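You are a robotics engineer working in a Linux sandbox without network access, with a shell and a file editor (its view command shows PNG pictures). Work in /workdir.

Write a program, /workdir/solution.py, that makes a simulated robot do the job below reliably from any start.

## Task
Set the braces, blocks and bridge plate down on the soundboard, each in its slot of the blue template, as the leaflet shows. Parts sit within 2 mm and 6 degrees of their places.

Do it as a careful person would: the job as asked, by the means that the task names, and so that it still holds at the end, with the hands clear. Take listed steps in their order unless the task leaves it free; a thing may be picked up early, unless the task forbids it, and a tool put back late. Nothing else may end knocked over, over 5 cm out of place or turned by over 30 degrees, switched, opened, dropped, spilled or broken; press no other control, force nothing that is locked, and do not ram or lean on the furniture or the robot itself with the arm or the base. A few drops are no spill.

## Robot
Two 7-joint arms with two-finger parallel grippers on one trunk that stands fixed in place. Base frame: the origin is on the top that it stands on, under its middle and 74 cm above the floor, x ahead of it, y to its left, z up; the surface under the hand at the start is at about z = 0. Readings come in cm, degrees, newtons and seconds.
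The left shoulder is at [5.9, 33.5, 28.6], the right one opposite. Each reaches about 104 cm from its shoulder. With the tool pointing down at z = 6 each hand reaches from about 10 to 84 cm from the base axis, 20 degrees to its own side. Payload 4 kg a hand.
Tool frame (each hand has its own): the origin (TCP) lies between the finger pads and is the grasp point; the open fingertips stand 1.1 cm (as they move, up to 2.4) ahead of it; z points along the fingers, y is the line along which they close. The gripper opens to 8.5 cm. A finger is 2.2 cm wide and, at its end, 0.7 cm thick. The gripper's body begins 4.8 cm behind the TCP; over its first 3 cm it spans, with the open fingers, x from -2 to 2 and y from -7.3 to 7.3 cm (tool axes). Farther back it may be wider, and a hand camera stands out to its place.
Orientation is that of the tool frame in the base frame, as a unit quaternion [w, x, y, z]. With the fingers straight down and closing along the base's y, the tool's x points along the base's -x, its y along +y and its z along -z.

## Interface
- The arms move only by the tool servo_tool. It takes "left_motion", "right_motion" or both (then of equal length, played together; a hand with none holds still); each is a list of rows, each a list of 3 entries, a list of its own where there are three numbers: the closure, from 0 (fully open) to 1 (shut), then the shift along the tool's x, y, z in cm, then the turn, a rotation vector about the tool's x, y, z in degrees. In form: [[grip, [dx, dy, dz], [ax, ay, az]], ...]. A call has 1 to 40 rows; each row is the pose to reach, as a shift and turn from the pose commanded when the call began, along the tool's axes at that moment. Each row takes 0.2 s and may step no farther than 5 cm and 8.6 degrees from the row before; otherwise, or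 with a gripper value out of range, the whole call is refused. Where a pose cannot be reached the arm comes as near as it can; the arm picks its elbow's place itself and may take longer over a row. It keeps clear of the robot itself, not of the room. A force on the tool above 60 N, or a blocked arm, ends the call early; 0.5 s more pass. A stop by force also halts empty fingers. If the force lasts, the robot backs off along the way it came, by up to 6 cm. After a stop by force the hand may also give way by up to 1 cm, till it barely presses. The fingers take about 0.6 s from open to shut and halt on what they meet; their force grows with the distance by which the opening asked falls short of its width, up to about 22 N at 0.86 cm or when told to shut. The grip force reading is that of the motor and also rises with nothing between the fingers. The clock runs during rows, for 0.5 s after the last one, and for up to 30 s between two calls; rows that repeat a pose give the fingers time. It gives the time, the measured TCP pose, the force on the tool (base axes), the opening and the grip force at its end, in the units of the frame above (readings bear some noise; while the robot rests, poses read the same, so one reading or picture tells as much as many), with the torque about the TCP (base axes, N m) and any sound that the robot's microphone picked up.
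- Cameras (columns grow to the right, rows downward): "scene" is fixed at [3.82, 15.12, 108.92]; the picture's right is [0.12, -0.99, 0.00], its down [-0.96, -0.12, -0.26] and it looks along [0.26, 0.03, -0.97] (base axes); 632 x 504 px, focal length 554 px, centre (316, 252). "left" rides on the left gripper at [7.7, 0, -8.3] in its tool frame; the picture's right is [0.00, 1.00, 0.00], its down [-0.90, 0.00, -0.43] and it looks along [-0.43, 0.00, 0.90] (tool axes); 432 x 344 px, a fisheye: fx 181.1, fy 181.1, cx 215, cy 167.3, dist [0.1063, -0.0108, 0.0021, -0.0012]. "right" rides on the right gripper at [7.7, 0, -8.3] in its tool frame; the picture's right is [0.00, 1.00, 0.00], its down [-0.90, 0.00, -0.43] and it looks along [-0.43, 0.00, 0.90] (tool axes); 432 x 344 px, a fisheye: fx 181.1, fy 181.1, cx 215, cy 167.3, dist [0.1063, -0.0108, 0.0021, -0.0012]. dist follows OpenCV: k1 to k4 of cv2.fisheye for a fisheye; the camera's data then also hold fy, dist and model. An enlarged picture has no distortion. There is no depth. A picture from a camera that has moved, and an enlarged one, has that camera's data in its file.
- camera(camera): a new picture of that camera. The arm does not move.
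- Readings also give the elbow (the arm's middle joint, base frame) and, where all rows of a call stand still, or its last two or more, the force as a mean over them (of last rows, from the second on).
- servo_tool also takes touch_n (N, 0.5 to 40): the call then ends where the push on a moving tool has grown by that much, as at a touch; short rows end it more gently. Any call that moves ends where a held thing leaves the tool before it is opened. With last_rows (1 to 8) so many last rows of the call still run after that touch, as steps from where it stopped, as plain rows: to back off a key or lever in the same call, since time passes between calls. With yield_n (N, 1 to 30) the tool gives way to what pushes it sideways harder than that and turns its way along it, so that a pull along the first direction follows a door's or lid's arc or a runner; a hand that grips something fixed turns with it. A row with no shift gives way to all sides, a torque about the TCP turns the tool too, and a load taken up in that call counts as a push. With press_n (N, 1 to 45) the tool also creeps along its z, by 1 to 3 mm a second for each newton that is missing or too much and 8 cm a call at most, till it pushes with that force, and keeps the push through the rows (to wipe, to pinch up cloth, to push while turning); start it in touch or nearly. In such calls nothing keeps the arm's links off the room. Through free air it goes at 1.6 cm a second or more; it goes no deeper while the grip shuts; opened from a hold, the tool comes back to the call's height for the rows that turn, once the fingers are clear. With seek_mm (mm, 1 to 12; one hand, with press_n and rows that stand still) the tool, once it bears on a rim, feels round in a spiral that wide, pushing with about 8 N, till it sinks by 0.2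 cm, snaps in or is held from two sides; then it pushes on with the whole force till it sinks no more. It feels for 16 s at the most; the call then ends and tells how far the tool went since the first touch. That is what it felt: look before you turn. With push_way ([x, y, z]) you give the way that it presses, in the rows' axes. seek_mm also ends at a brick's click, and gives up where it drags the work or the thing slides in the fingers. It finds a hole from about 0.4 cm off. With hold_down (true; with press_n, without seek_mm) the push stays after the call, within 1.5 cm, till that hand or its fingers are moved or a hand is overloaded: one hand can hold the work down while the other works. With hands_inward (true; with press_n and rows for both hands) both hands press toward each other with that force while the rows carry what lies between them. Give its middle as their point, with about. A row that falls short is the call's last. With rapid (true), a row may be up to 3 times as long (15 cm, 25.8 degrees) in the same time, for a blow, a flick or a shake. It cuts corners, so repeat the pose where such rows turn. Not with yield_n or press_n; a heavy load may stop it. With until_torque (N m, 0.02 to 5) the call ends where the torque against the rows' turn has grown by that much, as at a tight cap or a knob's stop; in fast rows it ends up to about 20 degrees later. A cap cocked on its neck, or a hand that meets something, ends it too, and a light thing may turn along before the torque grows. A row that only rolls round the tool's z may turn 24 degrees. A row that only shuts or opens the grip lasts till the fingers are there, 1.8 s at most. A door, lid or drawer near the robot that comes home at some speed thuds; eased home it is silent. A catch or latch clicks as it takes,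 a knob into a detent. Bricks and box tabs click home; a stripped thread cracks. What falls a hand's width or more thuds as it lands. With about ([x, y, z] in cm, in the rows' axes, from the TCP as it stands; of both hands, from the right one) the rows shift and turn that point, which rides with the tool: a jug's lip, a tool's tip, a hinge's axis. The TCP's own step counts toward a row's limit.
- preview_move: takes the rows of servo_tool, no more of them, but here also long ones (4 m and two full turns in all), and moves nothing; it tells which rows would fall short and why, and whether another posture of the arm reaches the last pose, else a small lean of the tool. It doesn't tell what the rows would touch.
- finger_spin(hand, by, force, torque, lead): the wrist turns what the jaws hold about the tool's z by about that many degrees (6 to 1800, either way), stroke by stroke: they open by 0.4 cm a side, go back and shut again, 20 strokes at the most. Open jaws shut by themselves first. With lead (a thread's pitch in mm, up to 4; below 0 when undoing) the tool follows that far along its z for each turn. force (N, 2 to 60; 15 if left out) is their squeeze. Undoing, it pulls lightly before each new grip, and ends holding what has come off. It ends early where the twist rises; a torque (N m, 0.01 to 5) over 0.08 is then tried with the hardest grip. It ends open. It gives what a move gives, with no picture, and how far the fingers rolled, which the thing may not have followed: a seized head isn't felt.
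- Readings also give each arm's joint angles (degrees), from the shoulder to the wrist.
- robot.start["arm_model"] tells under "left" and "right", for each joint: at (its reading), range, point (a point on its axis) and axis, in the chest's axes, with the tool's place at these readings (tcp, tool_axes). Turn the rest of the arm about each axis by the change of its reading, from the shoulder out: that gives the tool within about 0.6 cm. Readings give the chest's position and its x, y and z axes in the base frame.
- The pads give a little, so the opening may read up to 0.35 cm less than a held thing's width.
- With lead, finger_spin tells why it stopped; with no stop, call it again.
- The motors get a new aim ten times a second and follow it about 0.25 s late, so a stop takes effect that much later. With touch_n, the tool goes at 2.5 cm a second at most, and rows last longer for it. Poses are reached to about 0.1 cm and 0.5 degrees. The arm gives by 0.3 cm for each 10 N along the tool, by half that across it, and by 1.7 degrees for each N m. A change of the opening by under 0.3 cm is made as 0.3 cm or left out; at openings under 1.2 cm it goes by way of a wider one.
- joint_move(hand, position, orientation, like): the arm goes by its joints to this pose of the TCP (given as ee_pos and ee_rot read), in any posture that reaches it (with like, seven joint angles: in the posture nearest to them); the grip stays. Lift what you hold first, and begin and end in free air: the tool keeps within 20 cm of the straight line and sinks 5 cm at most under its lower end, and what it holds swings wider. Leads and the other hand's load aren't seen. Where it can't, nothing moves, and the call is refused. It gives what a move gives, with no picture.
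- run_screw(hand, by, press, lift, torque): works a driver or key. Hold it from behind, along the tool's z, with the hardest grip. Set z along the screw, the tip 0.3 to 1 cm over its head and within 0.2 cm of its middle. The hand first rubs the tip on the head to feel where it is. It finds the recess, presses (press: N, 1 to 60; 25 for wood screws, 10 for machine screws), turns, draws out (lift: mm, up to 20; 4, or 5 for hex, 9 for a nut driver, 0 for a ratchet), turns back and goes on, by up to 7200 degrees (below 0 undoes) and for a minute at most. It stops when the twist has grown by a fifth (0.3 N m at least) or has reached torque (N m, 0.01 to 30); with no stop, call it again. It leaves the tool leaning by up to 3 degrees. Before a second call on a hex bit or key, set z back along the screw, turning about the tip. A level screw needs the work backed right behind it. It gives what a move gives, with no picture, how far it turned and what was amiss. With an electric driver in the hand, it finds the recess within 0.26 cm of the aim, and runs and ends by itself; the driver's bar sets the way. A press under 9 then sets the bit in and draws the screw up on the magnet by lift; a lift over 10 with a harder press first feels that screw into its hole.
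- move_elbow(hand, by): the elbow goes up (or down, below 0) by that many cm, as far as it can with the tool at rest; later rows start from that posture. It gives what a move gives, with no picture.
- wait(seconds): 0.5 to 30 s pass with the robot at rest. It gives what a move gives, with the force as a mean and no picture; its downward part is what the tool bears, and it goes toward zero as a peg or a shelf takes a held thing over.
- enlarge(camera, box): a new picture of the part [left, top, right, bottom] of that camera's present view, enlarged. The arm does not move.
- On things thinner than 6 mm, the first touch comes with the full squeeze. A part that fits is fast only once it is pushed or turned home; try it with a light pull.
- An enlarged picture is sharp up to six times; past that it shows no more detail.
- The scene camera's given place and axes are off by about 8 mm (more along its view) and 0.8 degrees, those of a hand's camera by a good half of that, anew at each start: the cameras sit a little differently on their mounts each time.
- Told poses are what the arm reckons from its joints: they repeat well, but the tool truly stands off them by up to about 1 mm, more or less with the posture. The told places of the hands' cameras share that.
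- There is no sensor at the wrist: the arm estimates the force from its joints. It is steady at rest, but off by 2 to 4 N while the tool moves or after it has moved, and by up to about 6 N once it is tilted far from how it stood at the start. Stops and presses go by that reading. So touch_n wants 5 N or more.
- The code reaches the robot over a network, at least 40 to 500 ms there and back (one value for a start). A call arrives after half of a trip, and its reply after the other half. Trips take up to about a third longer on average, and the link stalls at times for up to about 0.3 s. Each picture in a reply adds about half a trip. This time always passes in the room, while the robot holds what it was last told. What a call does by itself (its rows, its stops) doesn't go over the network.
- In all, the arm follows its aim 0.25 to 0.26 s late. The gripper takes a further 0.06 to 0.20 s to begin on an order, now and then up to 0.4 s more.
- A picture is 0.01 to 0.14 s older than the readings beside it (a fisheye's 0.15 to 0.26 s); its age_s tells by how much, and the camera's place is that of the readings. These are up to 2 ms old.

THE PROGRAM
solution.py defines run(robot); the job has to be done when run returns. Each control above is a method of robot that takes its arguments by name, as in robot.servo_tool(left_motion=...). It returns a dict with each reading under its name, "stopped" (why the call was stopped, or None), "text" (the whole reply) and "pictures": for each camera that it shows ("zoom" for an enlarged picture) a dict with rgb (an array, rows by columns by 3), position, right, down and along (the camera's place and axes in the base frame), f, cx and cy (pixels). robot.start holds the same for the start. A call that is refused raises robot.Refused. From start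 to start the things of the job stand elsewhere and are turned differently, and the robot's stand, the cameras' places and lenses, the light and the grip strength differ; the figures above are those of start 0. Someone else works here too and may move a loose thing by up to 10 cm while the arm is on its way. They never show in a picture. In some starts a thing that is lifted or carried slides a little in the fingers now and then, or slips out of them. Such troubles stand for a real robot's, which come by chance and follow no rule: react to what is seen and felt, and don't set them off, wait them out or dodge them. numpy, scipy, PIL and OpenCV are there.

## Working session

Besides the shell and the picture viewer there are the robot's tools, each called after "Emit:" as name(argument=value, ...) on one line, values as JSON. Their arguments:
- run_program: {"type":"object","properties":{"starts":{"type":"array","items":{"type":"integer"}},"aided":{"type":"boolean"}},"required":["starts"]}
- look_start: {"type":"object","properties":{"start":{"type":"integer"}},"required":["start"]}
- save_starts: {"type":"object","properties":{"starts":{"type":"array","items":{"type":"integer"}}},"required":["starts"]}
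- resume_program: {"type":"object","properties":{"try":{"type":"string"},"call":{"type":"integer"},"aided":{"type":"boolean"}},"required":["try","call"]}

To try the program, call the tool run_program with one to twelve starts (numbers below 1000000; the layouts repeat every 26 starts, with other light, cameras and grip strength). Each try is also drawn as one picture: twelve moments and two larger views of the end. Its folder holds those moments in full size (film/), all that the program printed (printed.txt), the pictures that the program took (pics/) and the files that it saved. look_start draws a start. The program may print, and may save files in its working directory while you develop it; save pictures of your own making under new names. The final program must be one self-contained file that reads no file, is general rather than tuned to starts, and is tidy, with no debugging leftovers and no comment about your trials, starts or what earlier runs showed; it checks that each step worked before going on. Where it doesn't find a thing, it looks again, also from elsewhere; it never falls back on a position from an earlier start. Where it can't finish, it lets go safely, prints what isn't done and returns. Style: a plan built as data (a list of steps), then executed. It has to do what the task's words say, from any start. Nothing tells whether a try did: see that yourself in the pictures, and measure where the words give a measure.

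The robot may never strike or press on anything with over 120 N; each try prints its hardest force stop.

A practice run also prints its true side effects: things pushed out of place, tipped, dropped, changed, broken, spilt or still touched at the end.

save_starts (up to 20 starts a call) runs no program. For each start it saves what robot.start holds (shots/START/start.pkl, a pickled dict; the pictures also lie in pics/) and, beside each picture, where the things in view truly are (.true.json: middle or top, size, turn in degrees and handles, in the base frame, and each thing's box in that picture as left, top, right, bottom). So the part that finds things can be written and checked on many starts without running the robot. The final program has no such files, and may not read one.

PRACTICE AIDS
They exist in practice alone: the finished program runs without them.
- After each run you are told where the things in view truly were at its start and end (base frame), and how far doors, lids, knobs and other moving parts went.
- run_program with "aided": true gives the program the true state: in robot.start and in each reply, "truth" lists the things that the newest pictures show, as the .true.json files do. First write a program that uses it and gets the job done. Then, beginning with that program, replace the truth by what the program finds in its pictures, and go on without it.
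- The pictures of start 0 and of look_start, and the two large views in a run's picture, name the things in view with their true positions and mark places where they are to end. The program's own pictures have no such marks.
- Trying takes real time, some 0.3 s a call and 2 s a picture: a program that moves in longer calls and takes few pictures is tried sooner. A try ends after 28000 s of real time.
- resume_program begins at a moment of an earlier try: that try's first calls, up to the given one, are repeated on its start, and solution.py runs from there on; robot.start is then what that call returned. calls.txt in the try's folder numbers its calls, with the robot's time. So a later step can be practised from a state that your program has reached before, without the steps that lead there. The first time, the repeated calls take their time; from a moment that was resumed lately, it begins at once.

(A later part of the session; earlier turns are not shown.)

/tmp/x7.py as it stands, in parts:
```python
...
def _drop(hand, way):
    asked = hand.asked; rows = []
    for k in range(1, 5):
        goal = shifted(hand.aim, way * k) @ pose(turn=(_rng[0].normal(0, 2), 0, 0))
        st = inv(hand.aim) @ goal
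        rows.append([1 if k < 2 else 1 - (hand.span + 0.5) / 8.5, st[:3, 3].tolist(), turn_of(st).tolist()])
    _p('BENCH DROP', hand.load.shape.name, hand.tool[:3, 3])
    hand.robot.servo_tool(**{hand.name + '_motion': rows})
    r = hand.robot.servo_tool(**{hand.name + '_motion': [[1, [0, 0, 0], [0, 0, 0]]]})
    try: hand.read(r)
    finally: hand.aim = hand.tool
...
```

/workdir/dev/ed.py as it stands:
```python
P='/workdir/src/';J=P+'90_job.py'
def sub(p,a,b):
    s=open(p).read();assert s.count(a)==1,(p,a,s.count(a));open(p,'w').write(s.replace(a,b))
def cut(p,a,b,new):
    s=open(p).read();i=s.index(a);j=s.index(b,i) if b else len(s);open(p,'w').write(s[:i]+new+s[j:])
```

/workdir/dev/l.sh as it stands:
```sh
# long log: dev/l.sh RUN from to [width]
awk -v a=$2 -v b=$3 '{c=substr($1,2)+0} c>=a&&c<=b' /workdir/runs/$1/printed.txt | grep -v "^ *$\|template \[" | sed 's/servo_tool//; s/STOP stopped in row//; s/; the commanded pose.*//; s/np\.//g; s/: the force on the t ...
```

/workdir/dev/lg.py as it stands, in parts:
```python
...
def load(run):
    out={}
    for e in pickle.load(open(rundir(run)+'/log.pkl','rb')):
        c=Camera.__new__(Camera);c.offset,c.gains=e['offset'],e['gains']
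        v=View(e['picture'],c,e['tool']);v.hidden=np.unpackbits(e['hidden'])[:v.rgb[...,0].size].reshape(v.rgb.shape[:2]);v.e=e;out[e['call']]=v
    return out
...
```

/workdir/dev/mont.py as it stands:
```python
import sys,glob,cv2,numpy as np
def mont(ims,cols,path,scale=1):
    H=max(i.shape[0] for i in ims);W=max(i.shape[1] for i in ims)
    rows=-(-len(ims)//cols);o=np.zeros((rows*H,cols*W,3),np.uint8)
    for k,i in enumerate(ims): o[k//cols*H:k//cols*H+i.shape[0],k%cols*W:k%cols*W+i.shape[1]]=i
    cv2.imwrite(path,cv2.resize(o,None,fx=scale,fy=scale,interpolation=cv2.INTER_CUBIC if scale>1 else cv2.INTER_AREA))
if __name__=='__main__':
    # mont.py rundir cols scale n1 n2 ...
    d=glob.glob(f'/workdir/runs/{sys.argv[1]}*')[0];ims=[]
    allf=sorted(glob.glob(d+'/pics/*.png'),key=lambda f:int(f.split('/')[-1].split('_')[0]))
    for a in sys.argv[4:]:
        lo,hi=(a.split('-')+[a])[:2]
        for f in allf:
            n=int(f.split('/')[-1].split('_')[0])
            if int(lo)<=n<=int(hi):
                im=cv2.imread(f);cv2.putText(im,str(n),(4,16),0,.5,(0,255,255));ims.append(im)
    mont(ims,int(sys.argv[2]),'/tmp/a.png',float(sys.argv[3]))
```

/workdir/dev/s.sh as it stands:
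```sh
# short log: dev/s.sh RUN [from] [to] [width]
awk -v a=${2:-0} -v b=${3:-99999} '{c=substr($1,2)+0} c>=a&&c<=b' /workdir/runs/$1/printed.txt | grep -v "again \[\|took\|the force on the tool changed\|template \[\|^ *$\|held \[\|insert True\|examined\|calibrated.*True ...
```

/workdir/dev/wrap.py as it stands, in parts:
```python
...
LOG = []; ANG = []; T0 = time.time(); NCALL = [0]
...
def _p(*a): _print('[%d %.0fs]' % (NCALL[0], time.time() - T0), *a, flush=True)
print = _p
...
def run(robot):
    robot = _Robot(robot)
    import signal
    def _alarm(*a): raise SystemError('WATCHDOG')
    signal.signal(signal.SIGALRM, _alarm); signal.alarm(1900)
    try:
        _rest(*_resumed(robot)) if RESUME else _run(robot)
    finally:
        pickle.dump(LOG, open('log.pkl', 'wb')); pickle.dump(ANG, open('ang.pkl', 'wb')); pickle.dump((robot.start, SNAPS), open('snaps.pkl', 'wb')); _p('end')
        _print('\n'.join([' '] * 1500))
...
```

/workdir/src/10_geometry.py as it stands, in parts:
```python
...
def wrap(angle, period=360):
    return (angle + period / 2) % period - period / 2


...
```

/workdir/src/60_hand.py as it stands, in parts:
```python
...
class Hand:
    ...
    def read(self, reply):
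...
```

Emit:
run_program(starts=[17,18,19,21], aided=true)

```text
start 17: the program ran to its end; ended at 2983 s after 1472 calls; force stops 0; side effects: none; picture: runs/032_start17/film.png
truly, at the start (base frame, cm): wide cross brace middle [38.2, 37.1, 0.8], turned 1.0 degrees; slim cross brace middle [37.2, 32.7, 0.8], turned -5.0 degrees; transverse bar middle [43.6, 27.2, 0.9], turned -2.0 degrees; long tone bar middle [42.1, 24.1, 0.7], turned 2.0 degrees; short tone bar middle [27.1, 47.0, 0.7], turned -12.0 degrees; short brace middle [5.7, 24.9, 0.7], turned -135.0 degrees; short brace middle [20.6, 39.9, 0.7], turned 70.0 degrees; short brace middle [25.2, 27.1, 0.7], turned 146.0 degrees; short brace middle [55.7, 29.8, 0.7], turned -77.0 degrees; short brace middle [29.5, 22.5, 0.7], turned 78.0 degrees; short brace middle [27.1, 40.1, 0.7], turned -12.0 degrees; neck block middle [9.8, 42.3, 2.5], turned -94.0 degrees; tail block middle [43.5, 20.0, 2.5], turned 68.0 degrees; bridge plate middle [39.7, 42.3, 1.1], turned -90.0 degrees; leaflet middle [62.5, 3.5, 13.3], turned -92.0 degrees; plate rest middle [39.7, 42.3, 0.4], turned -90.0 degrees
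truly, at the end (base frame, cm): wide cross brace middle [34.1, 0.4, 2.2], turned -45.0 degrees; slim cross brace middle [17.1, -6.0, 0.4], turned 90.0 degrees; transverse bar middle [43.7, 28.4, 0.5], turned -1.0 degrees; long tone bar middle [20.0, 27.2, 0.7], turned 90.0 degrees; short tone bar middle [27.1, 47.0, 0.7], turned -12.0 degrees; short brace middle [29.7, 0.8, 2.1], turned -135.0 degrees; short brace middle [27.1, 3.5, 2.1], turned 45.0 degrees; short brace middle [31.5, -9.2, 2.1], turned 90.0 degrees; short brace middle [41.7, 0.8, 2.1], turned -45.0 degrees; short brace middle [39.8, -9.3, 2.1], turned -90.0 degrees; short brace middle [44.4, 3.5, 2.1], turned -45.0 degrees; neck block middle [9.8, 42.3, 2.5], turned -94.0 degrees; tail block middle [56.1, 36.2, 2.5], turned -90.0 degrees; bridge plate middle [35.7, 4.2, 1.7], turned -90.0 degrees

start 18: the program crashed; ended at 972 s after 596 calls; force stops 0; side effects: none; picture: runs/032_start18/film.png
truly, at the start (base frame, cm): wide cross brace middle [39.7, 27.0, 0.8], turned 0.0 degrees; slim cross brace middle [31.1, 37.1, 0.8], turned -175.0 degrees; transverse bar middle [42.9, 14.9, 0.9], turned -159.0 degrees; long tone bar middle [34.0, 21.8, 0.7], turned -170.0 degrees; short tone bar middle [18.7, 13.9, 0.7], turned 156.0 degrees; short brace middle [51.0, 7.7, 0.7], turned -33.0 degrees; short brace middle [49.4, 39.8, 0.7], turned 135.0 degrees; short brace middle [30.3, 15.0, 0.7], turned 151.0 degrees; short brace middle [55.0, 31.0, 0.7], turned -98.0 degrees; short brace middle [19.1, 27.1, 0.7], turned -75.0 degrees; short brace middle [27.4, 11.1, 0.7], turned 2.0 degrees; neck block middle [12.4, 25.7, 2.5], turned 70.0 degrees; tail block middle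 [28.2, 30.3, 2.5], turned 97.0 degrees; bridge plate middle [39.3, 31.4, 1.1], turned -77.0 degrees; leaflet middle [64.1, 2.3, 13.3], turned -90.0 degrees
truly, at the end (base frame, cm): wide cross brace middle [39.7, 24.3, 0.8], turned 9.0 degrees; slim cross brace middle [31.1, 37.1, 0.8], turned -175.0 degrees; transverse bar middle [42.9, 14.9, 0.9], turned -159.0 degrees; long tone bar middle [34.1, 21.6, 0.7], turned -173.0 degrees; short tone bar middle [18.7, 13.9, 0.7], turned 156.0 degrees; short brace middle [39.9, -19.3, 2.1], turned 90.0 degrees; short brace middle [27.0, -6.5, 2.1], turned 45.0 degrees; short brace middle [41.6, -9.2, 2.1], turned 135.0 degrees; short brace middle [44.4, -6.5, 2.1], turned -45.0 degrees; short brace middle [29.7, -9.1, 2.1], turned -135.0 degrees; short brace middle [31.6, -19.2, 2.1], turned 90.0 degrees; neck block middle [12.4, 25.7, 2.5], turned 70.0 degrees; tail block middle [28.2, 30.3, 2.5], turned 97.0 degrees; bridge plate middle [35.7, -5.8, 1.7], turned -90.0 degrees; plate rest middle [39.3, 31.4, 0.4], turned -77.0 degrees; leaflet middle [64.1, 2.3, 13.3], turned -90.0 degrees

 
 
 
 
 
 
 
 
 
 
 
 
 
 
 
 
 
 
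 
 
 
 
 
 
 
 
 
 
 
 
 
 
 
 
 
 
 
 
 
 
 
 
 
 
 
 
 
 
 
 
 
 
 
 
 
 
 
 
 
 
 
 
 
 
 
 
 
 
 
 
 
 
 
 
 
 
 
 
 
 
 
 
 
 
 
 
 
 
 
 
 
 
 
 
 
 
 
 
 
 
 
 
 
 
 
 
 
 
 
 
 
 
 
 
 
 
 
 
 
 
 
 
 
 
 
 
 
 
 
 
 
 
 
 
 
 
 
 
 
 
 
 
 
 
 
 
 
 
 
 
 
 
 
 
 
 
 
 
 
 
 
 
 
 
 
 
 
 
 
 
 
 
 
 
 
 
 
 
 
 
 
 
 
 
 
 
 
 
 
 
 
 
 
 
 
 
 
 
 
 
 
 
 
 
 
 
 
 
 
 
 
 
 
 
 
 
 
 
 
 
 
 
 
 
 
 
 
 
 
 
 
 
 
 
 
 
 
 
 
 
 
 
 
 
 
 
 
 
 
 
 
 
 
 
 
 
 
 
 
 
 
 
 
 
 
 
 
 
 
 
 
 
 
 
 
 
 
 
 
 
 
 
 
 
 
 
 
 
 
 
 
 
 
 
 
 
 
 
 
 
 
 
 
 
 
 
 
 
 
 
 
 
 
 
 
 
 
 
 
 
 
 
 
 
 
 
 
 
 
 
 
 
 
 
 
 
 
 
 
 
 
 
 
 
 
 
 
 
 
 
 
 
 
 
 
 
 
 
 
 
 
 
 
 
 
 
 
 
 
 
 
 
 
 
 
 
 
 
 
 
 
 
 
 
 
 
 
 
 
 
 
 
 
 
 
 
 
 
 
 
 
 
 
 
 
 
 
 
 
 
 
 
 
 
 
 
 
 
 
 
 
 
 
 
 
 
 
 
 
 
 
 
 
 
 
 
 
 
 
 
 
 
 
 
 
 
 
 
 
 
 
 
 
 
 
 
 
 
 
 
 
 
 
 
 
 
 
 
 
 
 
 
 
 
 
 
 
 
 
 
 
 
 
 
 
 
 
 
 
 
 
 
 
 
 
 
 
 
 
 
 
 
 
 
 
 
 
 
 
 
 
 
 
 
 
 
 
 
 
 
 
 
 
 
 
 
 
 
 
 
 
 
 
 
 
 
 
Traceback (most recent call last):
  File "solution.py", line 2307, in run
    _rest(*_resumed(robot)) if RESUME else _run(robot)
                                           ~~~~^^^^^^^
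  File "solution.py", line 2209, in run
    job.persist(job.work, 3 * ATTEMPTS)
    ~~~~~~~~~~~^^^^^^^^^^^^^^^^^^^^^^^^
  File "solution.py", line 2161, in persist
    if action():
       ~~~~~~^^
  File "solution.py", line 2194, in work
    return not all(self.do(step) for step in self.undone()) or self.inspect()
               ~~~^^^^^^^^^^^^^^^^^^^^^^^^^^^^^^^^^^^^^^^^^
  File "solution.py", line 2194, in <genexpr>
    return not all(self.do(step) for step in self.undone()) or self.inspect()
                   ~~~~~~~^^^^^^
  File "solution.py", line 2223, in new
    r = old(*a, **k)
  File "solution.py", line 2185, in do
    self.advance(step)
    ~~~~~~~~~~~~^^^^^^
  File "solution.py", line 2126, in advance
    for transfer in self.transfers(step):
                    ~~~~~~~~~~~~~~^^^^^^
  File "solution.py", line 2092, in transfers
    others = sorted(room.without(parts[0]).loose, key=lambda other: gap_of(parts[0], other))
                                 ~~~~~^^^
IndexError: list index out of range

start 19: the program crashed; ended at 1558 s after 1005 calls; force stops 0; side effects: br tone short is still touched; picture: runs/032_start19/film.png
truly, at the start (base frame, cm): wide cross brace middle [36.8, 26.6, 0.8], turned -1.0 degrees; slim cross brace middle [39.4, 22.6, 0.8], turned 3.0 degrees; transverse bar middle [43.9, 19.3, 0.9], turned 0.0 degrees; long tone bar middle [44.3, 15.2, 0.7], turned -2.0 degrees; short tone bar middle [27.7, 35.7, 0.7], turned -26.0 degrees; short brace middle [21.8, 22.6, 0.7], turned -57.0 degrees; short brace middle [26.6, 17.6, 0.7], turned -17.0 degrees; short brace middle [53.0, 37.3, 0.7], turned -134.0 degrees; short brace middle [40.2, 38.2, 0.7], turned -66.0 degrees; short brace middle [17.4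, 8.0, 0.7], turned 53.0 degrees; short brace middle [40.1, 8.6, 0.7], turned -167.0 degrees; neck block middle [22.6, 30.2, 2.5], turned 91.0 degrees; tail block middle [15.9, 28.9, 2.5], turned 0.0 degrees; bridge plate middle [43.0, 32.3, 1.1], turned -78.0 degrees; plate rest middle [43.0, 32.3, 0.4], turned -78.0 degrees; leaflet middle [63.1, -1.6, 13.3], turned -90.0 degrees
truly, at the end (base frame, cm): wide cross brace middle [34.1, -9.6, 2.2], turned -45.0 degrees; slim cross brace middle [37.3, -9.6, 2.2], turned -135.0 degrees; transverse bar middle [43.9, 19.3, 0.9], turned 0.0 degrees; long tone bar middle [36.2, -1.5, 2.2], turned 11.0 degrees; short tone bar middle [35.9, 16.3, 7.4], turned -120.0 degrees; short brace middle [31.6, -19.3, 2.1], turned -90.0 degrees; short brace middle [29.7, -9.2, 2.1], turned 45.0 degrees; short brace middle [27.1, -6.4, 2.1], turned 45.0 degrees; short brace middle [41.7, -9.2, 2.1], turned -45.0 degrees; short brace middle [39.8, -18.8, 2.1], turned 90.0 degrees; short brace middle [44.4, -6.5, 2.1], turned -45.0 degrees; neck block middle [22.6, 30.2, 2.5], turned 91.0 degrees; tail block middle [15.9, 28.9, 2.5], turned 0.0 degrees; bridge plate middle [35.7, -5.8, 1.7], turned -90.0 degrees; plate rest middle [43.0, 32.3, 0.4], turned -78.0 degrees; leaflet middle [63.1, -1.6, 13.3], turned -90.0 degrees
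undone()) or self.inspect()
               ~~~^^^^^^^^^^^^^^^^^^^^^^^^^^^^^^^^^^^^^^^^^
  File "solution.py", line 2194, in <genexpr>
    return not all(self.do(step) for step in self.undone()) or self.inspect()
                   ~~~~~~~^^^^^^
  File "solution.py", line 2223, in new
    r = old(*a, **k)
  File "solution.py", line 2185, in do
    self.advance(step)
    ~~~~~~~~~~~~^^^^^^
  File "solution.py", line 2133, in advance
    return self.carry_out(step, transfer)
           ~~~~~~~~~~~~~~^^^^^^^^^^^^^^^^
  File "solution.py", line 2116, in carry_out
    self.seat(hand, step, transfer.put)
    ~~~~~~~~~^^^^^^^^^^^^^^^^^^^^^^^^^^
  File "solution.py", line 2013, in seat
    goal = self.line_up(hand, reach)
  File "solution.py", line 1952, in line_up
    for tool in itertools.islice(reached, 3):
                ~~~~~~~~~~~~~~~~^^^^^^^^^^^^
  File "solution.py", line 1951, in <genexpr>
    reached = (tool for tool in self.showing_places(hand, seat) if self.show(hand, tool, reach.angles))
                                                                   ~~~~~~~~~^^^^^^^^^^^^^^^^^^^^^^^^^^
  File "solution.py", line 1945, in show
    return self.travel(hand, postures[1], hover) and hand.slide(tool)
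           ~~~~~~~~~~~^^^^^^^^^^^^^^^^^^^^^^^^^^
  File "solution.py", line 1589, in travel
    if all(hand.swing(stop, goal if stop is angles else hand.chain.forward(stop)[0]) for stop in stops):
       ~~~^^^^^^^^^^^^^^^^^^^^^^^^^^^^^^^^^^^^^^^^^^^^^^^^^^^^^^^^^^^^^^^^^^^^^^^^^^^^^^^^^^^^^^^^^^^^^
  File "solution.py", line 1589, in <genexpr>
    if all(hand.swing(stop, goal if stop is angles else hand.chain.forward(stop)[0]) for stop in stops):
           ~~~~~~~~~~^^^^^^^^^^^^^^^^^^^^^^^^^^^^^^^^^^^^^^^^^^^^^^^^^^^^^^^^^^^^^^^
  File "solution.py", line 2345, in _swing
    _drop(self, unit((a - b)[:3, 3] * (1, 1, 0)) * _rng[0].uniform(0.3, 1.2))
    ~~~~~^^^^^^^^^^^^^^^^^^^^^^^^^^^^^^^^^^^^^^^^^^^^^^^^^^^^^^^^^^^^^^^^^^^^
  File "solution.py", line 2325, in _drop
    hand.robot.servo_tool(**{hand.name + '_motion': rows})
    ~~~~~~~~~~~~~~~~~~~~~^^^^^^^^^^^^^^^^^^^^^^^^^^^^^^^^^
  File "solution.py", line 2243, in f
    self.last = out = getattr(self.r, n)(**k)
                      ~~~~~~~~~~~~~~~~~~^^^^^
    return self._answer()
           ~~~~~~~~~~~~^^
Refused: row 3 steps farther than a row can; nothing moved

start 21: the program ran to its end; ended at 2066 s after 1142 calls; force stops 0; side effects: none; picture: runs/032_start21/film.png
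truly, at the start (base frame, cm): wide cross brace middle [40.9, 36.9, 0.8], turned 3.0 degrees; slim cross brace middle [38.8, 31.9, 0.8], turned -1.0 degrees; transverse bar middle [44.2, 27.9, 0.9], turned -4.0 degrees; long tone bar middle [34.8, 51.2, 0.7], turned 11.0 degrees; short tone bar middle [57.2, 44.7, 0.7], turned 170.0 degrees; short brace middle [17.7, 25.2, 0.7], turned -71.0 degrees; short brace middle [21.0, 36.9, 0.7], turned -17.0 degrees; short brace middle [15.4, 14.2, 0.7], turned 158.0 degrees; short brace middle [38.0, 22.0, 0.7], turned 60.0 degrees; short brace middle [22.1, 30.6, 0.7], turned 155.0 degrees; short brace middle [15.9, 30.8, 0.7], turned -144.0 degrees; neck block middle [31.7, 24.0, 2.5], turned -22.0 degrees; tail block middle [24.8, 45.4, 2.5], turned 12.0 degrees; bridge plate middle [38.6, 42.8, 1.1], turned -93.0 degrees; leaflet middle [63.9, 12.6, 13.3], turned -91.0 degrees; plate rest middle [38.6, 42.8, 0.4], turned -93.0 degrees
truly, at the end (base frame, cm): wide cross brace middle [34.1, 0.4, 2.2], turned -45.0 degrees; slim cross brace middle [17.1, 9.0, 0.4], turned -90.0 degrees; transverse bar middle [42.0, 19.9, 0.9], turned -2.0 degrees; long tone bar middle [34.8, 51.2, 0.7], turned 11.0 degrees; short tone bar middle [57.2, 44.7, 0.7], turned 170.0 degrees; short brace middle [41.7, 0.9, 2.1], turned -45.0 degrees; short brace middle [27.0, 3.5, 2.1], turned -135.0 degrees; short brace middle [31.5, -9.3, 2.1], turned 90.0 degrees; short brace middle [39.9, -9.3, 2.1], turned 90.0 degrees; short brace middle [44.4, 3.5, 2.1], turned -45.0 degrees; short brace middle [29.7, 0.8, 2.1], turned 45.0 degrees; neck block middle [31.7, 24.0, 2.5], turned -22.0 degrees; tail block middle [24.8, 45.4, 2.5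], turned 12.0 degrees; bridge plate middle [35.7, 4.2, 1.7], turned -90.0 degrees
```

```bash
cd /workdir; python3 - <<'E'
exec(open('/workdir/dev/ed.py').read())
sub('/workdir/dev/wrap.py',"    finally:\n        pickle.dump(LOG","    except Exception:\n        _p('CRASH', traceback.format_exc()[-1500:])\n    finally:\n        pickle.dump(LOG")
sub('/tmp/x7.py',"_rng[0].normal(0, 2)","_rng[0].uniform(-3, 3)")
E
cp /tmp/x7.py dev/bench.py; sh dev/s.sh 032_start17 | grep -v "overview\|seated" | cut -c1-100 | head -120
```

```text
[44 35s]    template None
[56 44s]    template None
[60 45s]    template None
[68 49s]     joint_move {'hand': 'left'} STOP stopped (left hand): the held thing left the tool
[68 49s] Trouble: the bridge plate slipped out of the fingers.
[71 50s]    discovered bridge plate [42.25 25.77  0.  ] 174.6 0.83
[71 50s]    discovered transverse bar FALLEN1 [43.62 28.42  0.  ] 178.0 0.76
[71 50s]    discovered long tone bar FALLEN1 [42.1  22.73  0.  ] 0.9 0.89
[80 63s]    template None
[101 88s] set down long tone bar [20. 27.  0.] 90.0
[127 114s] set down tail block [56. 36.  0.] 0.0
[142 131s]    template None
[151 134s]    grip missed: 0.68 for 0.90
[152 134s] Trouble: the fingers missed the wide cross brace.
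[153 140s] rub left [42.23 25.71  3.23] [-0.  -1.8  0. ]
[159 145s] Trouble: the bridge plate had to be dragged clear.
[162 146s]    discovered bridge plate [42.23 24.33  0.  ] 174.5 0.83
[162 146s]    discovered wide cross brace [37.08 32.63  0.  ] 175.5 0.94
[166 148s]    template None
[170 149s]    template None
[199 164s]    template None
[203 166s]    template None
[214 172s] BENCH DROP short brace [34.11 16.91 10.28]
[216 172s] Trouble: the short brace slipped out of the fingers.
[226 178s]    discovered short brace [43.5  22.89  0.  ] -168.5 0.85
[230 179s]    template None
[234 181s]    template None
[242 186s]     joint_move {'hand': 'left'} STOP stopped (left hand): the held thing left the tool
[242 186s] Trouble: the short brace slipped out of the fingers.
[251 191s]    discovered short brace FALLEN1 [44.68 12.59  1.85] 46.0 0.95
[271 202s]     joint_move {'hand': 'left'} STOP stopped (left hand): the held thing left the tool
[271 202s] Trouble: the short brace slipped out of the fingers.
[283 208s]    discovered short brace FALLEN1 [40.14 14.12  1.85] -133.8 0.95
[312 228s] set down short brace [41. 21.  0.] 0.0
[318 234s]      {'touch_n': 7}  3 (right hand): the held thing left the tool
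[318 234s] Trouble: the short brace slipped out of the fingers.
[331 241s]    discovered short brace [41.03 21.21  0.  ] -178.6 0.85
[335 243s]    template None
[339 245s]    template None
[369 261s]    template None
[373 263s]    template None
[387 271s] Trouble: the short brace slipped out of the fingers.
[388 271s]      {}  1 (left hand): the held thing left the tool
[399 278s]    discovered short brace [ 30.24 -10.8    1.85] 80.3 0.93
[417 287s] set down short brace [17. -9.  0.] 0.0
[426 292s]    template None
[430 294s]    template None
[440 298s]      {}  5 (left hand): the held thing left the tool
[440 298s] Trouble: the short brace slipped out of the fingers.
[449 304s]    discovered short brace [16.9 -8.9  0. ] -178.2 0.77
[453 306s]    template None
[457 307s]    template None
[482 322s]    template None
[486 323s]    template None
[511 336s]    template None
[515 338s]    template None
[522 343s] BENCH DROP short brace [27.26 39.95 10.21]
[524 344s] Trouble: the short brace slipped out of the fingers.
[536 351s]    template None
[536 351s]    discovered short brace [27.31 39.84  0.  ] 175.4 0.73
[542 357s]    template None
[546 358s]    template None
[574 373s]    template None
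[578 374s]    template None
[588 382s] BENCH DROP short brace [ 5.35 23.77 12.04]
[590 382s] Trouble: the short brace slipped out of the fingers.
[590 383s] REFUSED joint_move it found no way there; nothing moved left [110.47  25.89  18.86 132.82
[603 394s]    discovered short brace [ 7.05 23.92  0.  ] -153.3 0.78
[609 402s]    template None
[613 404s]    template None
[648 430s]    template None
[652 432s]    template None
[659 438s] BENCH DROP short brace [20.5  39.71 10.25]
[661 439s] Trouble: the short brace slipped out of the fingers.
[673 450s]    discovered short brace FALLEN1 [25.4 38.8  0. ] 39.1 0.89
[677 454s]    template None
[681 456s]    template None
[700 473s] set down short brace [29. 21.  0.] 0.0
[716 489s]    template None
[720 491s]    template None
[745 510s]    template None
[749 512s]    template None
[753 514s]    template None
[761 518s] BENCH DROP wide cross brace [40.78 21.4  10.1 ]
[763 519s] Trouble: the wide cross brace slipped out of the fingers.
[776 527s]    discovered wide cross brace [41.68 21.24  0.  ] 165.1 0.84
[779 528s]    template None
[822 551s]    template None
[831 559s] BENCH DROP slim cross brace [39.54 26.34 10.1 ]
[833 560s] Trouble: the slim cross brace slipped out of the fingers.
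[844 567s]    discovered wide cross brace FALLEN1 [38.14 23.85  0.  ] -24.0 0.84
[871 591s]    grip missed: 0.68 for 0.90
[873 592s] Trouble: the other hand missed the wide cross brace.
[873 593s] set down wide cross brace FALLEN1 [17. -6.  0.] 90.0
[919 634s]    grip missed: 0.72 for 0.90
[921 635s] Trouble: the other hand missed the wide cross brace.
[921 636s] set down wide cross brace FALLEN1 [17. -6.  0.] 90.0
[967 677s]    grip missed: 0.68 for 0.90
[969 679s] Trouble: the other hand missed the wide cross brace.
[969 679s] set down wide cross brace FALLEN1 [17. -6.  0.] 90.0
[1017 723s]    grip missed: 0.68 for 0.90
[1019 724s] Trouble: the other hand missed the wide cross brace.
[1019 725s] set down wide cross brace FALLEN1 [17. -6.  0.] 90.0
[1067 769s]    grip missed: 0.68 for 0.90
[1069 770s] Trouble: the other hand missed the wide cross brace.
[1069 771s] set down wide cross brace FALLEN1 [17.  6.  0.] 90.0
[1114 819s]    grip missed: 0.68 for 0.90
[1116 820s] Trouble: the other hand missed the wide cross brace.
[1116 821s] set down wide cross brace FALLEN1 [17.  6.  0.] 90.0
[1160 862s]    grip missed: 0.68 for 0.90
[1162 863s] Trouble: the other hand missed the wide cross brace.
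[1162 864s] set down wide cross brace FALLEN1 [17. -6.  0.] 90.0
[1209 899s]    grip missed: 0.68 for 0.90
[1211 900s] Trouble: the other hand missed the wide cross brace.
[1211 901s] set down wide cross brace FALLEN1 [17. -6.  0.] 90.0
[1219 910s] Trouble: the wide cross brace slipped out of the fingers.
[1220 910s]      {}  3 (left hand): the held thing left the tool
[1230 916s]    discovered wide cross brace FALLEN1 [16.86 -5.94  0.  ] 90.2 0.82
[1259 941s]    grip missed: 0.72 for 0.90
[1261 942s] Trouble: the other hand missed the wide cross brace.
```

```bash
cd /workdir; sed -i 's/\\|   gauge\\|/\\|   gauge\\|template None\\|overview +*$\\|/' dev/s.sh; sed -i 's/\\|template \\\[/\\|template \\[\\|template None/' dev/l.sh; sed -i "s/^_wrap(globals(), 'fit_template'.*//" dev/wrap.py; sh dev/s.sh 032_start18 | grep -v "overview\|seated" | cut -c1-100 | head -50; echo; sh dev/s.sh 032_start19 | grep -v "overview\|seated" | cut -c1-100 | head -70
```

```text
[54 45s] BENCH DROP bridge plate [42.55  5.95  9.59]
[56 46s] Trouble: the bridge plate slipped out of the fingers.
[59 48s]    discovered bridge plate [41.97  4.91  1.85] 5.4 0.77
[64 53s]    discovered bridge plate [38.36  0.13  1.85] 7.8 0.85
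[64 53s] Trouble: the bridge plate is not where it was.
[82 61s] set down bridge plate [17. -3.  0.] 90.0
[137 95s] BENCH DROP short brace [ 43.91 -15.73  10.18]
[139 96s] Trouble: the short brace slipped out of the fingers.
[148 102s]    discovered short brace [ 43.4  -15.71   1.85] 104.0 0.92
[165 110s] set down short brace [ 17. -18.   0.] 0.0
[218 138s] BENCH DROP short brace [ 32.62 -11.4   10.18]
[220 139s] Trouble: the short brace slipped out of the fingers.
[229 144s]    discovered short brace [ 32.46 -11.88   1.85] 115.1 0.91
[247 152s] set down short brace [17. -9.  0.] 0.0
[443 245s] BENCH DROP wide cross brace [39.73 26.99 10.1 ]
[445 246s] Trouble: the wide cross brace slipped out of the fingers.
[477 263s]    discovered long tone bar [34.07 21.51  0.  ] -172.7 0.96
[503 278s]    discovered wide cross brace [38.68 23.1   0.  ] -176.4 0.82
[506 280s] Trouble: the wide cross brace does not look as it did.
[537 297s] rub left [29.16 23.01  3.33] [-1.56  0.9   0.  ]
[544 302s] stir [38.68 23.1   1.  ] True
[578 321s] rub left [49.45 25.31  3.33] [1.8 0.  0. ]
[585 328s] stir [38.68 23.1   1.  ] True
[593 332s]    discovered wide cross brace [39.43 24.33  0.  ] -171.5 0.70
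[596 333s] end
Traceback (most recent call last):
  File "solution.py", line 2307, in run
    _rest(*_resumed(robot)) if RESUME else _run(robot)
                                           ~~~~^^^^^^^
  File "solution.py", line 2209, in run
    job.persist(job.work, 3 * ATTEMPTS)
    ~~~~~~~~~~~^^^^^^^^^^^^^^^^^^^^^^^^
  File "solution.py", line 2161, in persist
    if action():
       ~~~~~~^^
  File "solution.py", line 2194, in work
    return not all(self.do(step) for step in self.undone()) or self.inspect()
               ~~~^^^^^^^^^^^^^^^^^^^^^^^^^^^^^^^^^^^^^^^^^
  File "solution.py", line 2194, in <genexpr>
    return not all(self.do(step) for step in self.undone()) or self.inspect()
                   ~~~~~~~^^^^^^
  File "solution.py", line 2223, in new
    r = old(*a, **k)
  File "solution.py", line 2185, in do
    self.advance(step)
    ~~~~~~~~~~~~^^^^^^

[91 66s] BENCH DROP short brace [29.59 -9.08 10.58]
[93 67s] Trouble: the short brace slipped out of the fingers.
[104 74s]    discovered short brace [ 30.63 -10.2    1.85] -104.3 0.91
[123 86s] set down short brace [ 17. -15.   0.] 0.0
[148 104s]     joint_move {'hand': 'left'} STOP stopped (left hand): the held thing left the tool
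[148 104s] Trouble: the short brace slipped out of the fingers.
[158 110s]    discovered short brace FALLEN1 [ 24.76 -15.69   1.2 ] 38.3 0.96
[179 123s]     joint_move {'hand': 'left'} STOP stopped (left hand): the held thing left the tool
[179 123s] Trouble: the short brace slipped out of the fingers.
[190 129s]    discovered short brace [27.04 11.23  0.  ] 65.2 0.88
[190 129s]    discovered short brace [40.02  8.75  0.  ] 17.1 0.86
[241 162s] BENCH DROP short brace [33.18 -7.78 10.34]
[243 163s] Trouble: the short brace slipped out of the fingers.
[334 217s] BENCH DROP short brace [53.07 26.58  9.57]
[336 218s] Trouble: the short brace slipped out of the fingers.
[346 224s]    discovered short brace FALLEN1 [52.65 25.91  0.  ] -122.9 0.93
[364 239s]    grip missed: 0.00 for 3.40
[365 239s] Trouble: the fingers missed the short brace.
[371 242s]    discovered short brace [40.67  8.14  0.  ] -179.2 0.82
[371 242s]    discovered wide cross brace [39.19 22.7   0.  ] -177.0 0.90
[395 253s]    discovered short brace [33.91 -9.56  1.85] 132.2 0.71
[409 259s]    grip missed: 0.00 for 0.60
[410 259s] Trouble: the fingers missed the short brace.
[453 283s] rub right [34.35 -9.35  5.18] [ 0.9  -1.56  0.  ]
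[460 290s] stir [33.66 -9.78  2.35] True
[481 304s] rub right [ 33.91 -10.11   5.18] [-0.9   1.56  0.  ]
[488 310s] stir [33.66 -9.78  2.35] True
[497 314s] stir [33.66 -9.78  2.35] False
[514 325s]    discovered wide cross brace [39.16 22.59  0.  ] -177.0 0.88
[592 374s]    discovered short brace FALLEN1 [33.67 -9.08  1.85] -46.5 0.79
[606 380s]    grip missed: 0.60 for 1.30
[607 380s] Trouble: the short brace is held askew.
[607 381s] set down short brace FALLEN1 [17. -9.  0.] 0.0
[635 400s] set down short brace [44. 12.  0.] 0.0
[680 432s] Trouble: the short brace is not where it was.
[696 441s] BENCH DROP short brace [24.76 -8.86 10.04]
[698 442s] Trouble: the short brace slipped out of the fingers.
[707 450s]    discovered short brace FALLEN1 [27.69 -7.47  1.85] -44.9 0.89
[711 453s] Trouble: the short brace is not where it was.
[715 456s] Trouble: the short brace is not where it was.
[744 476s] set down short brace [17. -9.  0.] 0.0
[811 521s] set down short brace [41. 12.  0.] 0.0
[938 597s] BENCH DROP long tone bar [42.66 10.48 10.12]
[940 597s] Trouble: the long tone bar slipped out of the fingers.
[953 605s]    discovered long tone bar [42.26  9.54  0.  ] 179.3 0.88
[1004 637s] BENCH DROP short tone bar [35.72 16.27 10.09]
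[1004 637s] REFUSED  row 3 steps farther than a row can; nothing moved None 0 from [  41.2   24.1   
[1004 637s] end
Traceback (most recent call last):
  File "solution.py", line 2307, in run
    _rest(*_resumed(robot)) if RESUME else _run(robot)
                                           ~~~~^^^^^^^
  File "solution.py", line 2209, in run
    job.persist(job.work, 3 * ATTEMPTS)
    ~~~~~~~~~~~^^^^^^^^^^^^^^^^^^^^^^^^
  File "solution.py", line 2161, in persist
    if action():
       ~~~~~~^^
  File "solution.py", line 2194, in work
    return not all(self.do(step) for step in self.undone()) or self.inspect()
               ~~~^^^^^^^^^^^^^^^^^^^^^^^^^^^^^^^^^^^^^^^^^
  File "solution.py", line 2194, in <genexpr>
    return not all(self.do(step) for step in self.undone()) or self.inspect()
                   ~~~~~~~^^^^^^
  File "solution.py", line 2223, in new
    r = old(*a, **k)
```

```bash
cd /workdir; sh dev/s.sh 032_start21 | grep -v "overview\|seated" | cut -c1-100 | head -48; sh dev/l.sh 032_start18 545 600 | grep -v examined
```

```text
[120 82s] BENCH DROP short brace [26.46 -2.32  9.92]
[122 83s] Trouble: the short brace slipped out of the fingers.
[132 89s]    discovered short brace [27.16 -3.44  1.85] -120.1 0.85
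[148 98s] set down short brace [17. -6.  0.] 0.0
[203 129s] BENCH DROP short brace [38.87  4.37 10.05]
[205 130s] Trouble: the short brace slipped out of the fingers.
[215 136s]    discovered short brace FALLEN1 [40.93  1.19  1.85] -42.8 0.89
[246 153s] set down short brace [41. 21.  0.] 0.0
[308 183s] BENCH DROP short brace [43.93  7.4  10.62]
[310 183s] Trouble: the short brace slipped out of the fingers.
[321 190s]    discovered short brace [44.41  6.26  1.85] 135.4 0.78
[339 198s] set down short brace [44. 21.  0.] 0.0
[405 240s]      {'press_n': 6, 'seek_mm': 2} STOP None
[495 279s] BENCH DROP slim cross brace [38.82 31.81 10.12]
[497 280s] Trouble: the slim cross brace slipped out of the fingers.
[509 286s]    discovered wide cross brace FALLEN1 [38.73 30.67  0.  ] -2.1 0.84
[539 305s]    grip missed: 0.68 for 0.90
[541 307s] Trouble: the other hand missed the wide cross brace.
[541 307s] set down wide cross brace FALLEN1 [17. -6.  0.] 90.0
[587 338s]    grip missed: 0.71 for 0.90
[589 339s] Trouble: the other hand missed the wide cross brace.
[589 340s] set down wide cross brace FALLEN1 [17. -6.  0.] 90.0
[634 371s]    grip missed: 0.71 for 0.90
[636 372s] Trouble: the other hand missed the wide cross brace.
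[636 373s] set down wide cross brace FALLEN1 [17. -6.  0.] 90.0
[688 416s]    grip missed: 0.68 for 0.90
[690 418s] Trouble: the other hand missed the wide cross brace.
[690 418s] set down wide cross brace FALLEN1 [17. -6.  0.] 90.0
[738 462s]    grip missed: 0.68 for 0.90
[740 464s] Trouble: the other hand missed the wide cross brace.
[740 464s] set down wide cross brace FALLEN1 [17. -6.  0.] 90.0
[791 514s]    grip missed: 0.68 for 0.90
[793 515s] Trouble: the other hand missed the wide cross brace.
[793 516s] set down wide cross brace FALLEN1 [17.  9.  0.] 90.0
[803 529s]      {'touch_n': 5}  3 (left hand): the held thing left the tool
[803 529s] Trouble: the wide cross brace slipped out of the fingers.
[815 536s]    discovered wide cross brace FALLEN1 [17.31  8.95  0.  ] 90.7 0.78
[815 536s]    discovered transverse bar [42.23 19.89  0.  ] 177.4 0.93
[844 558s]    grip missed: 0.68 for 0.90
[846 560s] Trouble: the other hand missed the wide cross brace.
[846 561s] set down wide cross brace FALLEN1 [17.  9.  0.] 90.0
[892 601s]    grip missed: 0.71 for 0.90
[894 602s] Trouble: the other hand missed the wide cross brace.
[894 603s] set down wide cross brace FALLEN1 [17. -6.  0.] 90.0
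[943 643s]    grip missed: 0.68 for 0.90
[945 645s] Trouble: the other hand missed the wide cross brace.
[945 645s] set down wide cross brace FALLEN1 [17. -6.  0.] 90.0
[953 655s] Trouble: the wide cross brace slipped out of the fingers.
[578 321s] rub left [49.45 25.31  3.33] [1.8 0.  0. ]
[583 326s]      {'touch_n': 5}  9 (left hand)
[585 328s] stir [38.68 23.1   1.  ] True
[593 332s]    discovered wide cross brace [39.43 24.33  0.  ] -171.5 0.70
[596 333s]    again [ 0.5 -0.   0. ] mm [ 0.    0.   -0.29] deg
[596 333s] notch ['slim cross brace [31.17 37.26  0.  ] -174.9', 'slim cross brace [39.37 24.33  0.  ] 8.2']
[596 333s] end
```

```bash
cd /workdir; cat > dev/tr.py <<'E'
# usage: tr.py RUN nameprefix [from to] -- true poses whenever they change
exec(open('/workdir/dev/lg.py').read().split("if __name__")[0])
V=load(sys.argv[1]);lo,hi=(int(sys.argv[3]),int(sys.argv[4])) if len(sys.argv)>4 else (0,9999);seen=set()
for c,v in V.items():
    for t in v.e['truth'] or []:
        k=(t['name'],*[round(x*2.5) for x in t['centre']],round(t['yaw']/4),round(t['tilt']/4))
        if t['name'].startswith(sys.argv[2]) and k not in seen and not (v.e['load'] and t['centre'][2]>4):
            seen.add(k)
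            if lo<=c<=hi: print(c,t['name'][:9],t['centre'],t['yaw'],'tilt',t['tilt'],t['foot_top_z'])
E
python3 dev/tr.py 032_start18 wide 440 600; python3 dev/tr.py 032_start19 "short b" 230 1000 | cut -c1-70;  python3 dev/lg.py 032_start18 4 0.75 453-458 503-506 593-596
```

```text
449 wide cros [39.5, 23.5, 0.8] 3.0 tilt 180 [0.0, 1.5]
547 wide cros [39.7, 24.3, 0.8] 9.0 tilt 180 [0.0, 1.5]
246 short bra [34.0, -9.4, 2.1] -45.0 tilt 180 [1.5, 2.8]
282 short bra [31.6, -19.3, 2.1] -90.0 tilt 0 [1.5, 2.8]
317 short bra [41.7, -9.2, 2.1] -45.0 tilt 0 [1.5, 2.8]
339 short bra [52.8, 25.9, 0.3] -122.0 tilt 90 [0.0, 0.6]
371 short bra [40.8, 8.1, 0.7] -180.0 tilt 0 [0.0, 1.3]
414 short bra [33.8, -9.5, 2.1] -47.0 tilt 180 [1.5, 2.8]
463 short bra [34.6, -10.3, 2.1] -46.0 tilt 180 [1.5, 2.8]
491 short bra [33.8, -9.1, 2.1] -45.0 tilt 180 [1.5, 2.8]
701 short bra [27.7, -7.6, 2.2] -42.0 tilt 90 [1.9, 2.5]
701 short bra [44.4, -6.5, 2.1] -45.0 tilt 0 [1.5, 2.8]
757 short bra [17.0, -9.3, 0.7] 0.0 tilt 0 [0.0, 1.3]
780 short bra [29.7, -9.2, 2.1] 45.0 tilt 0 [1.5, 2.8]
824 short bra [40.9, 11.9, 0.7] 0.0 tilt 0 [0.0, 1.3]
849 short bra [27.1, -6.4, 2.1] 45.0 tilt 0 [1.5, 2.8]
```

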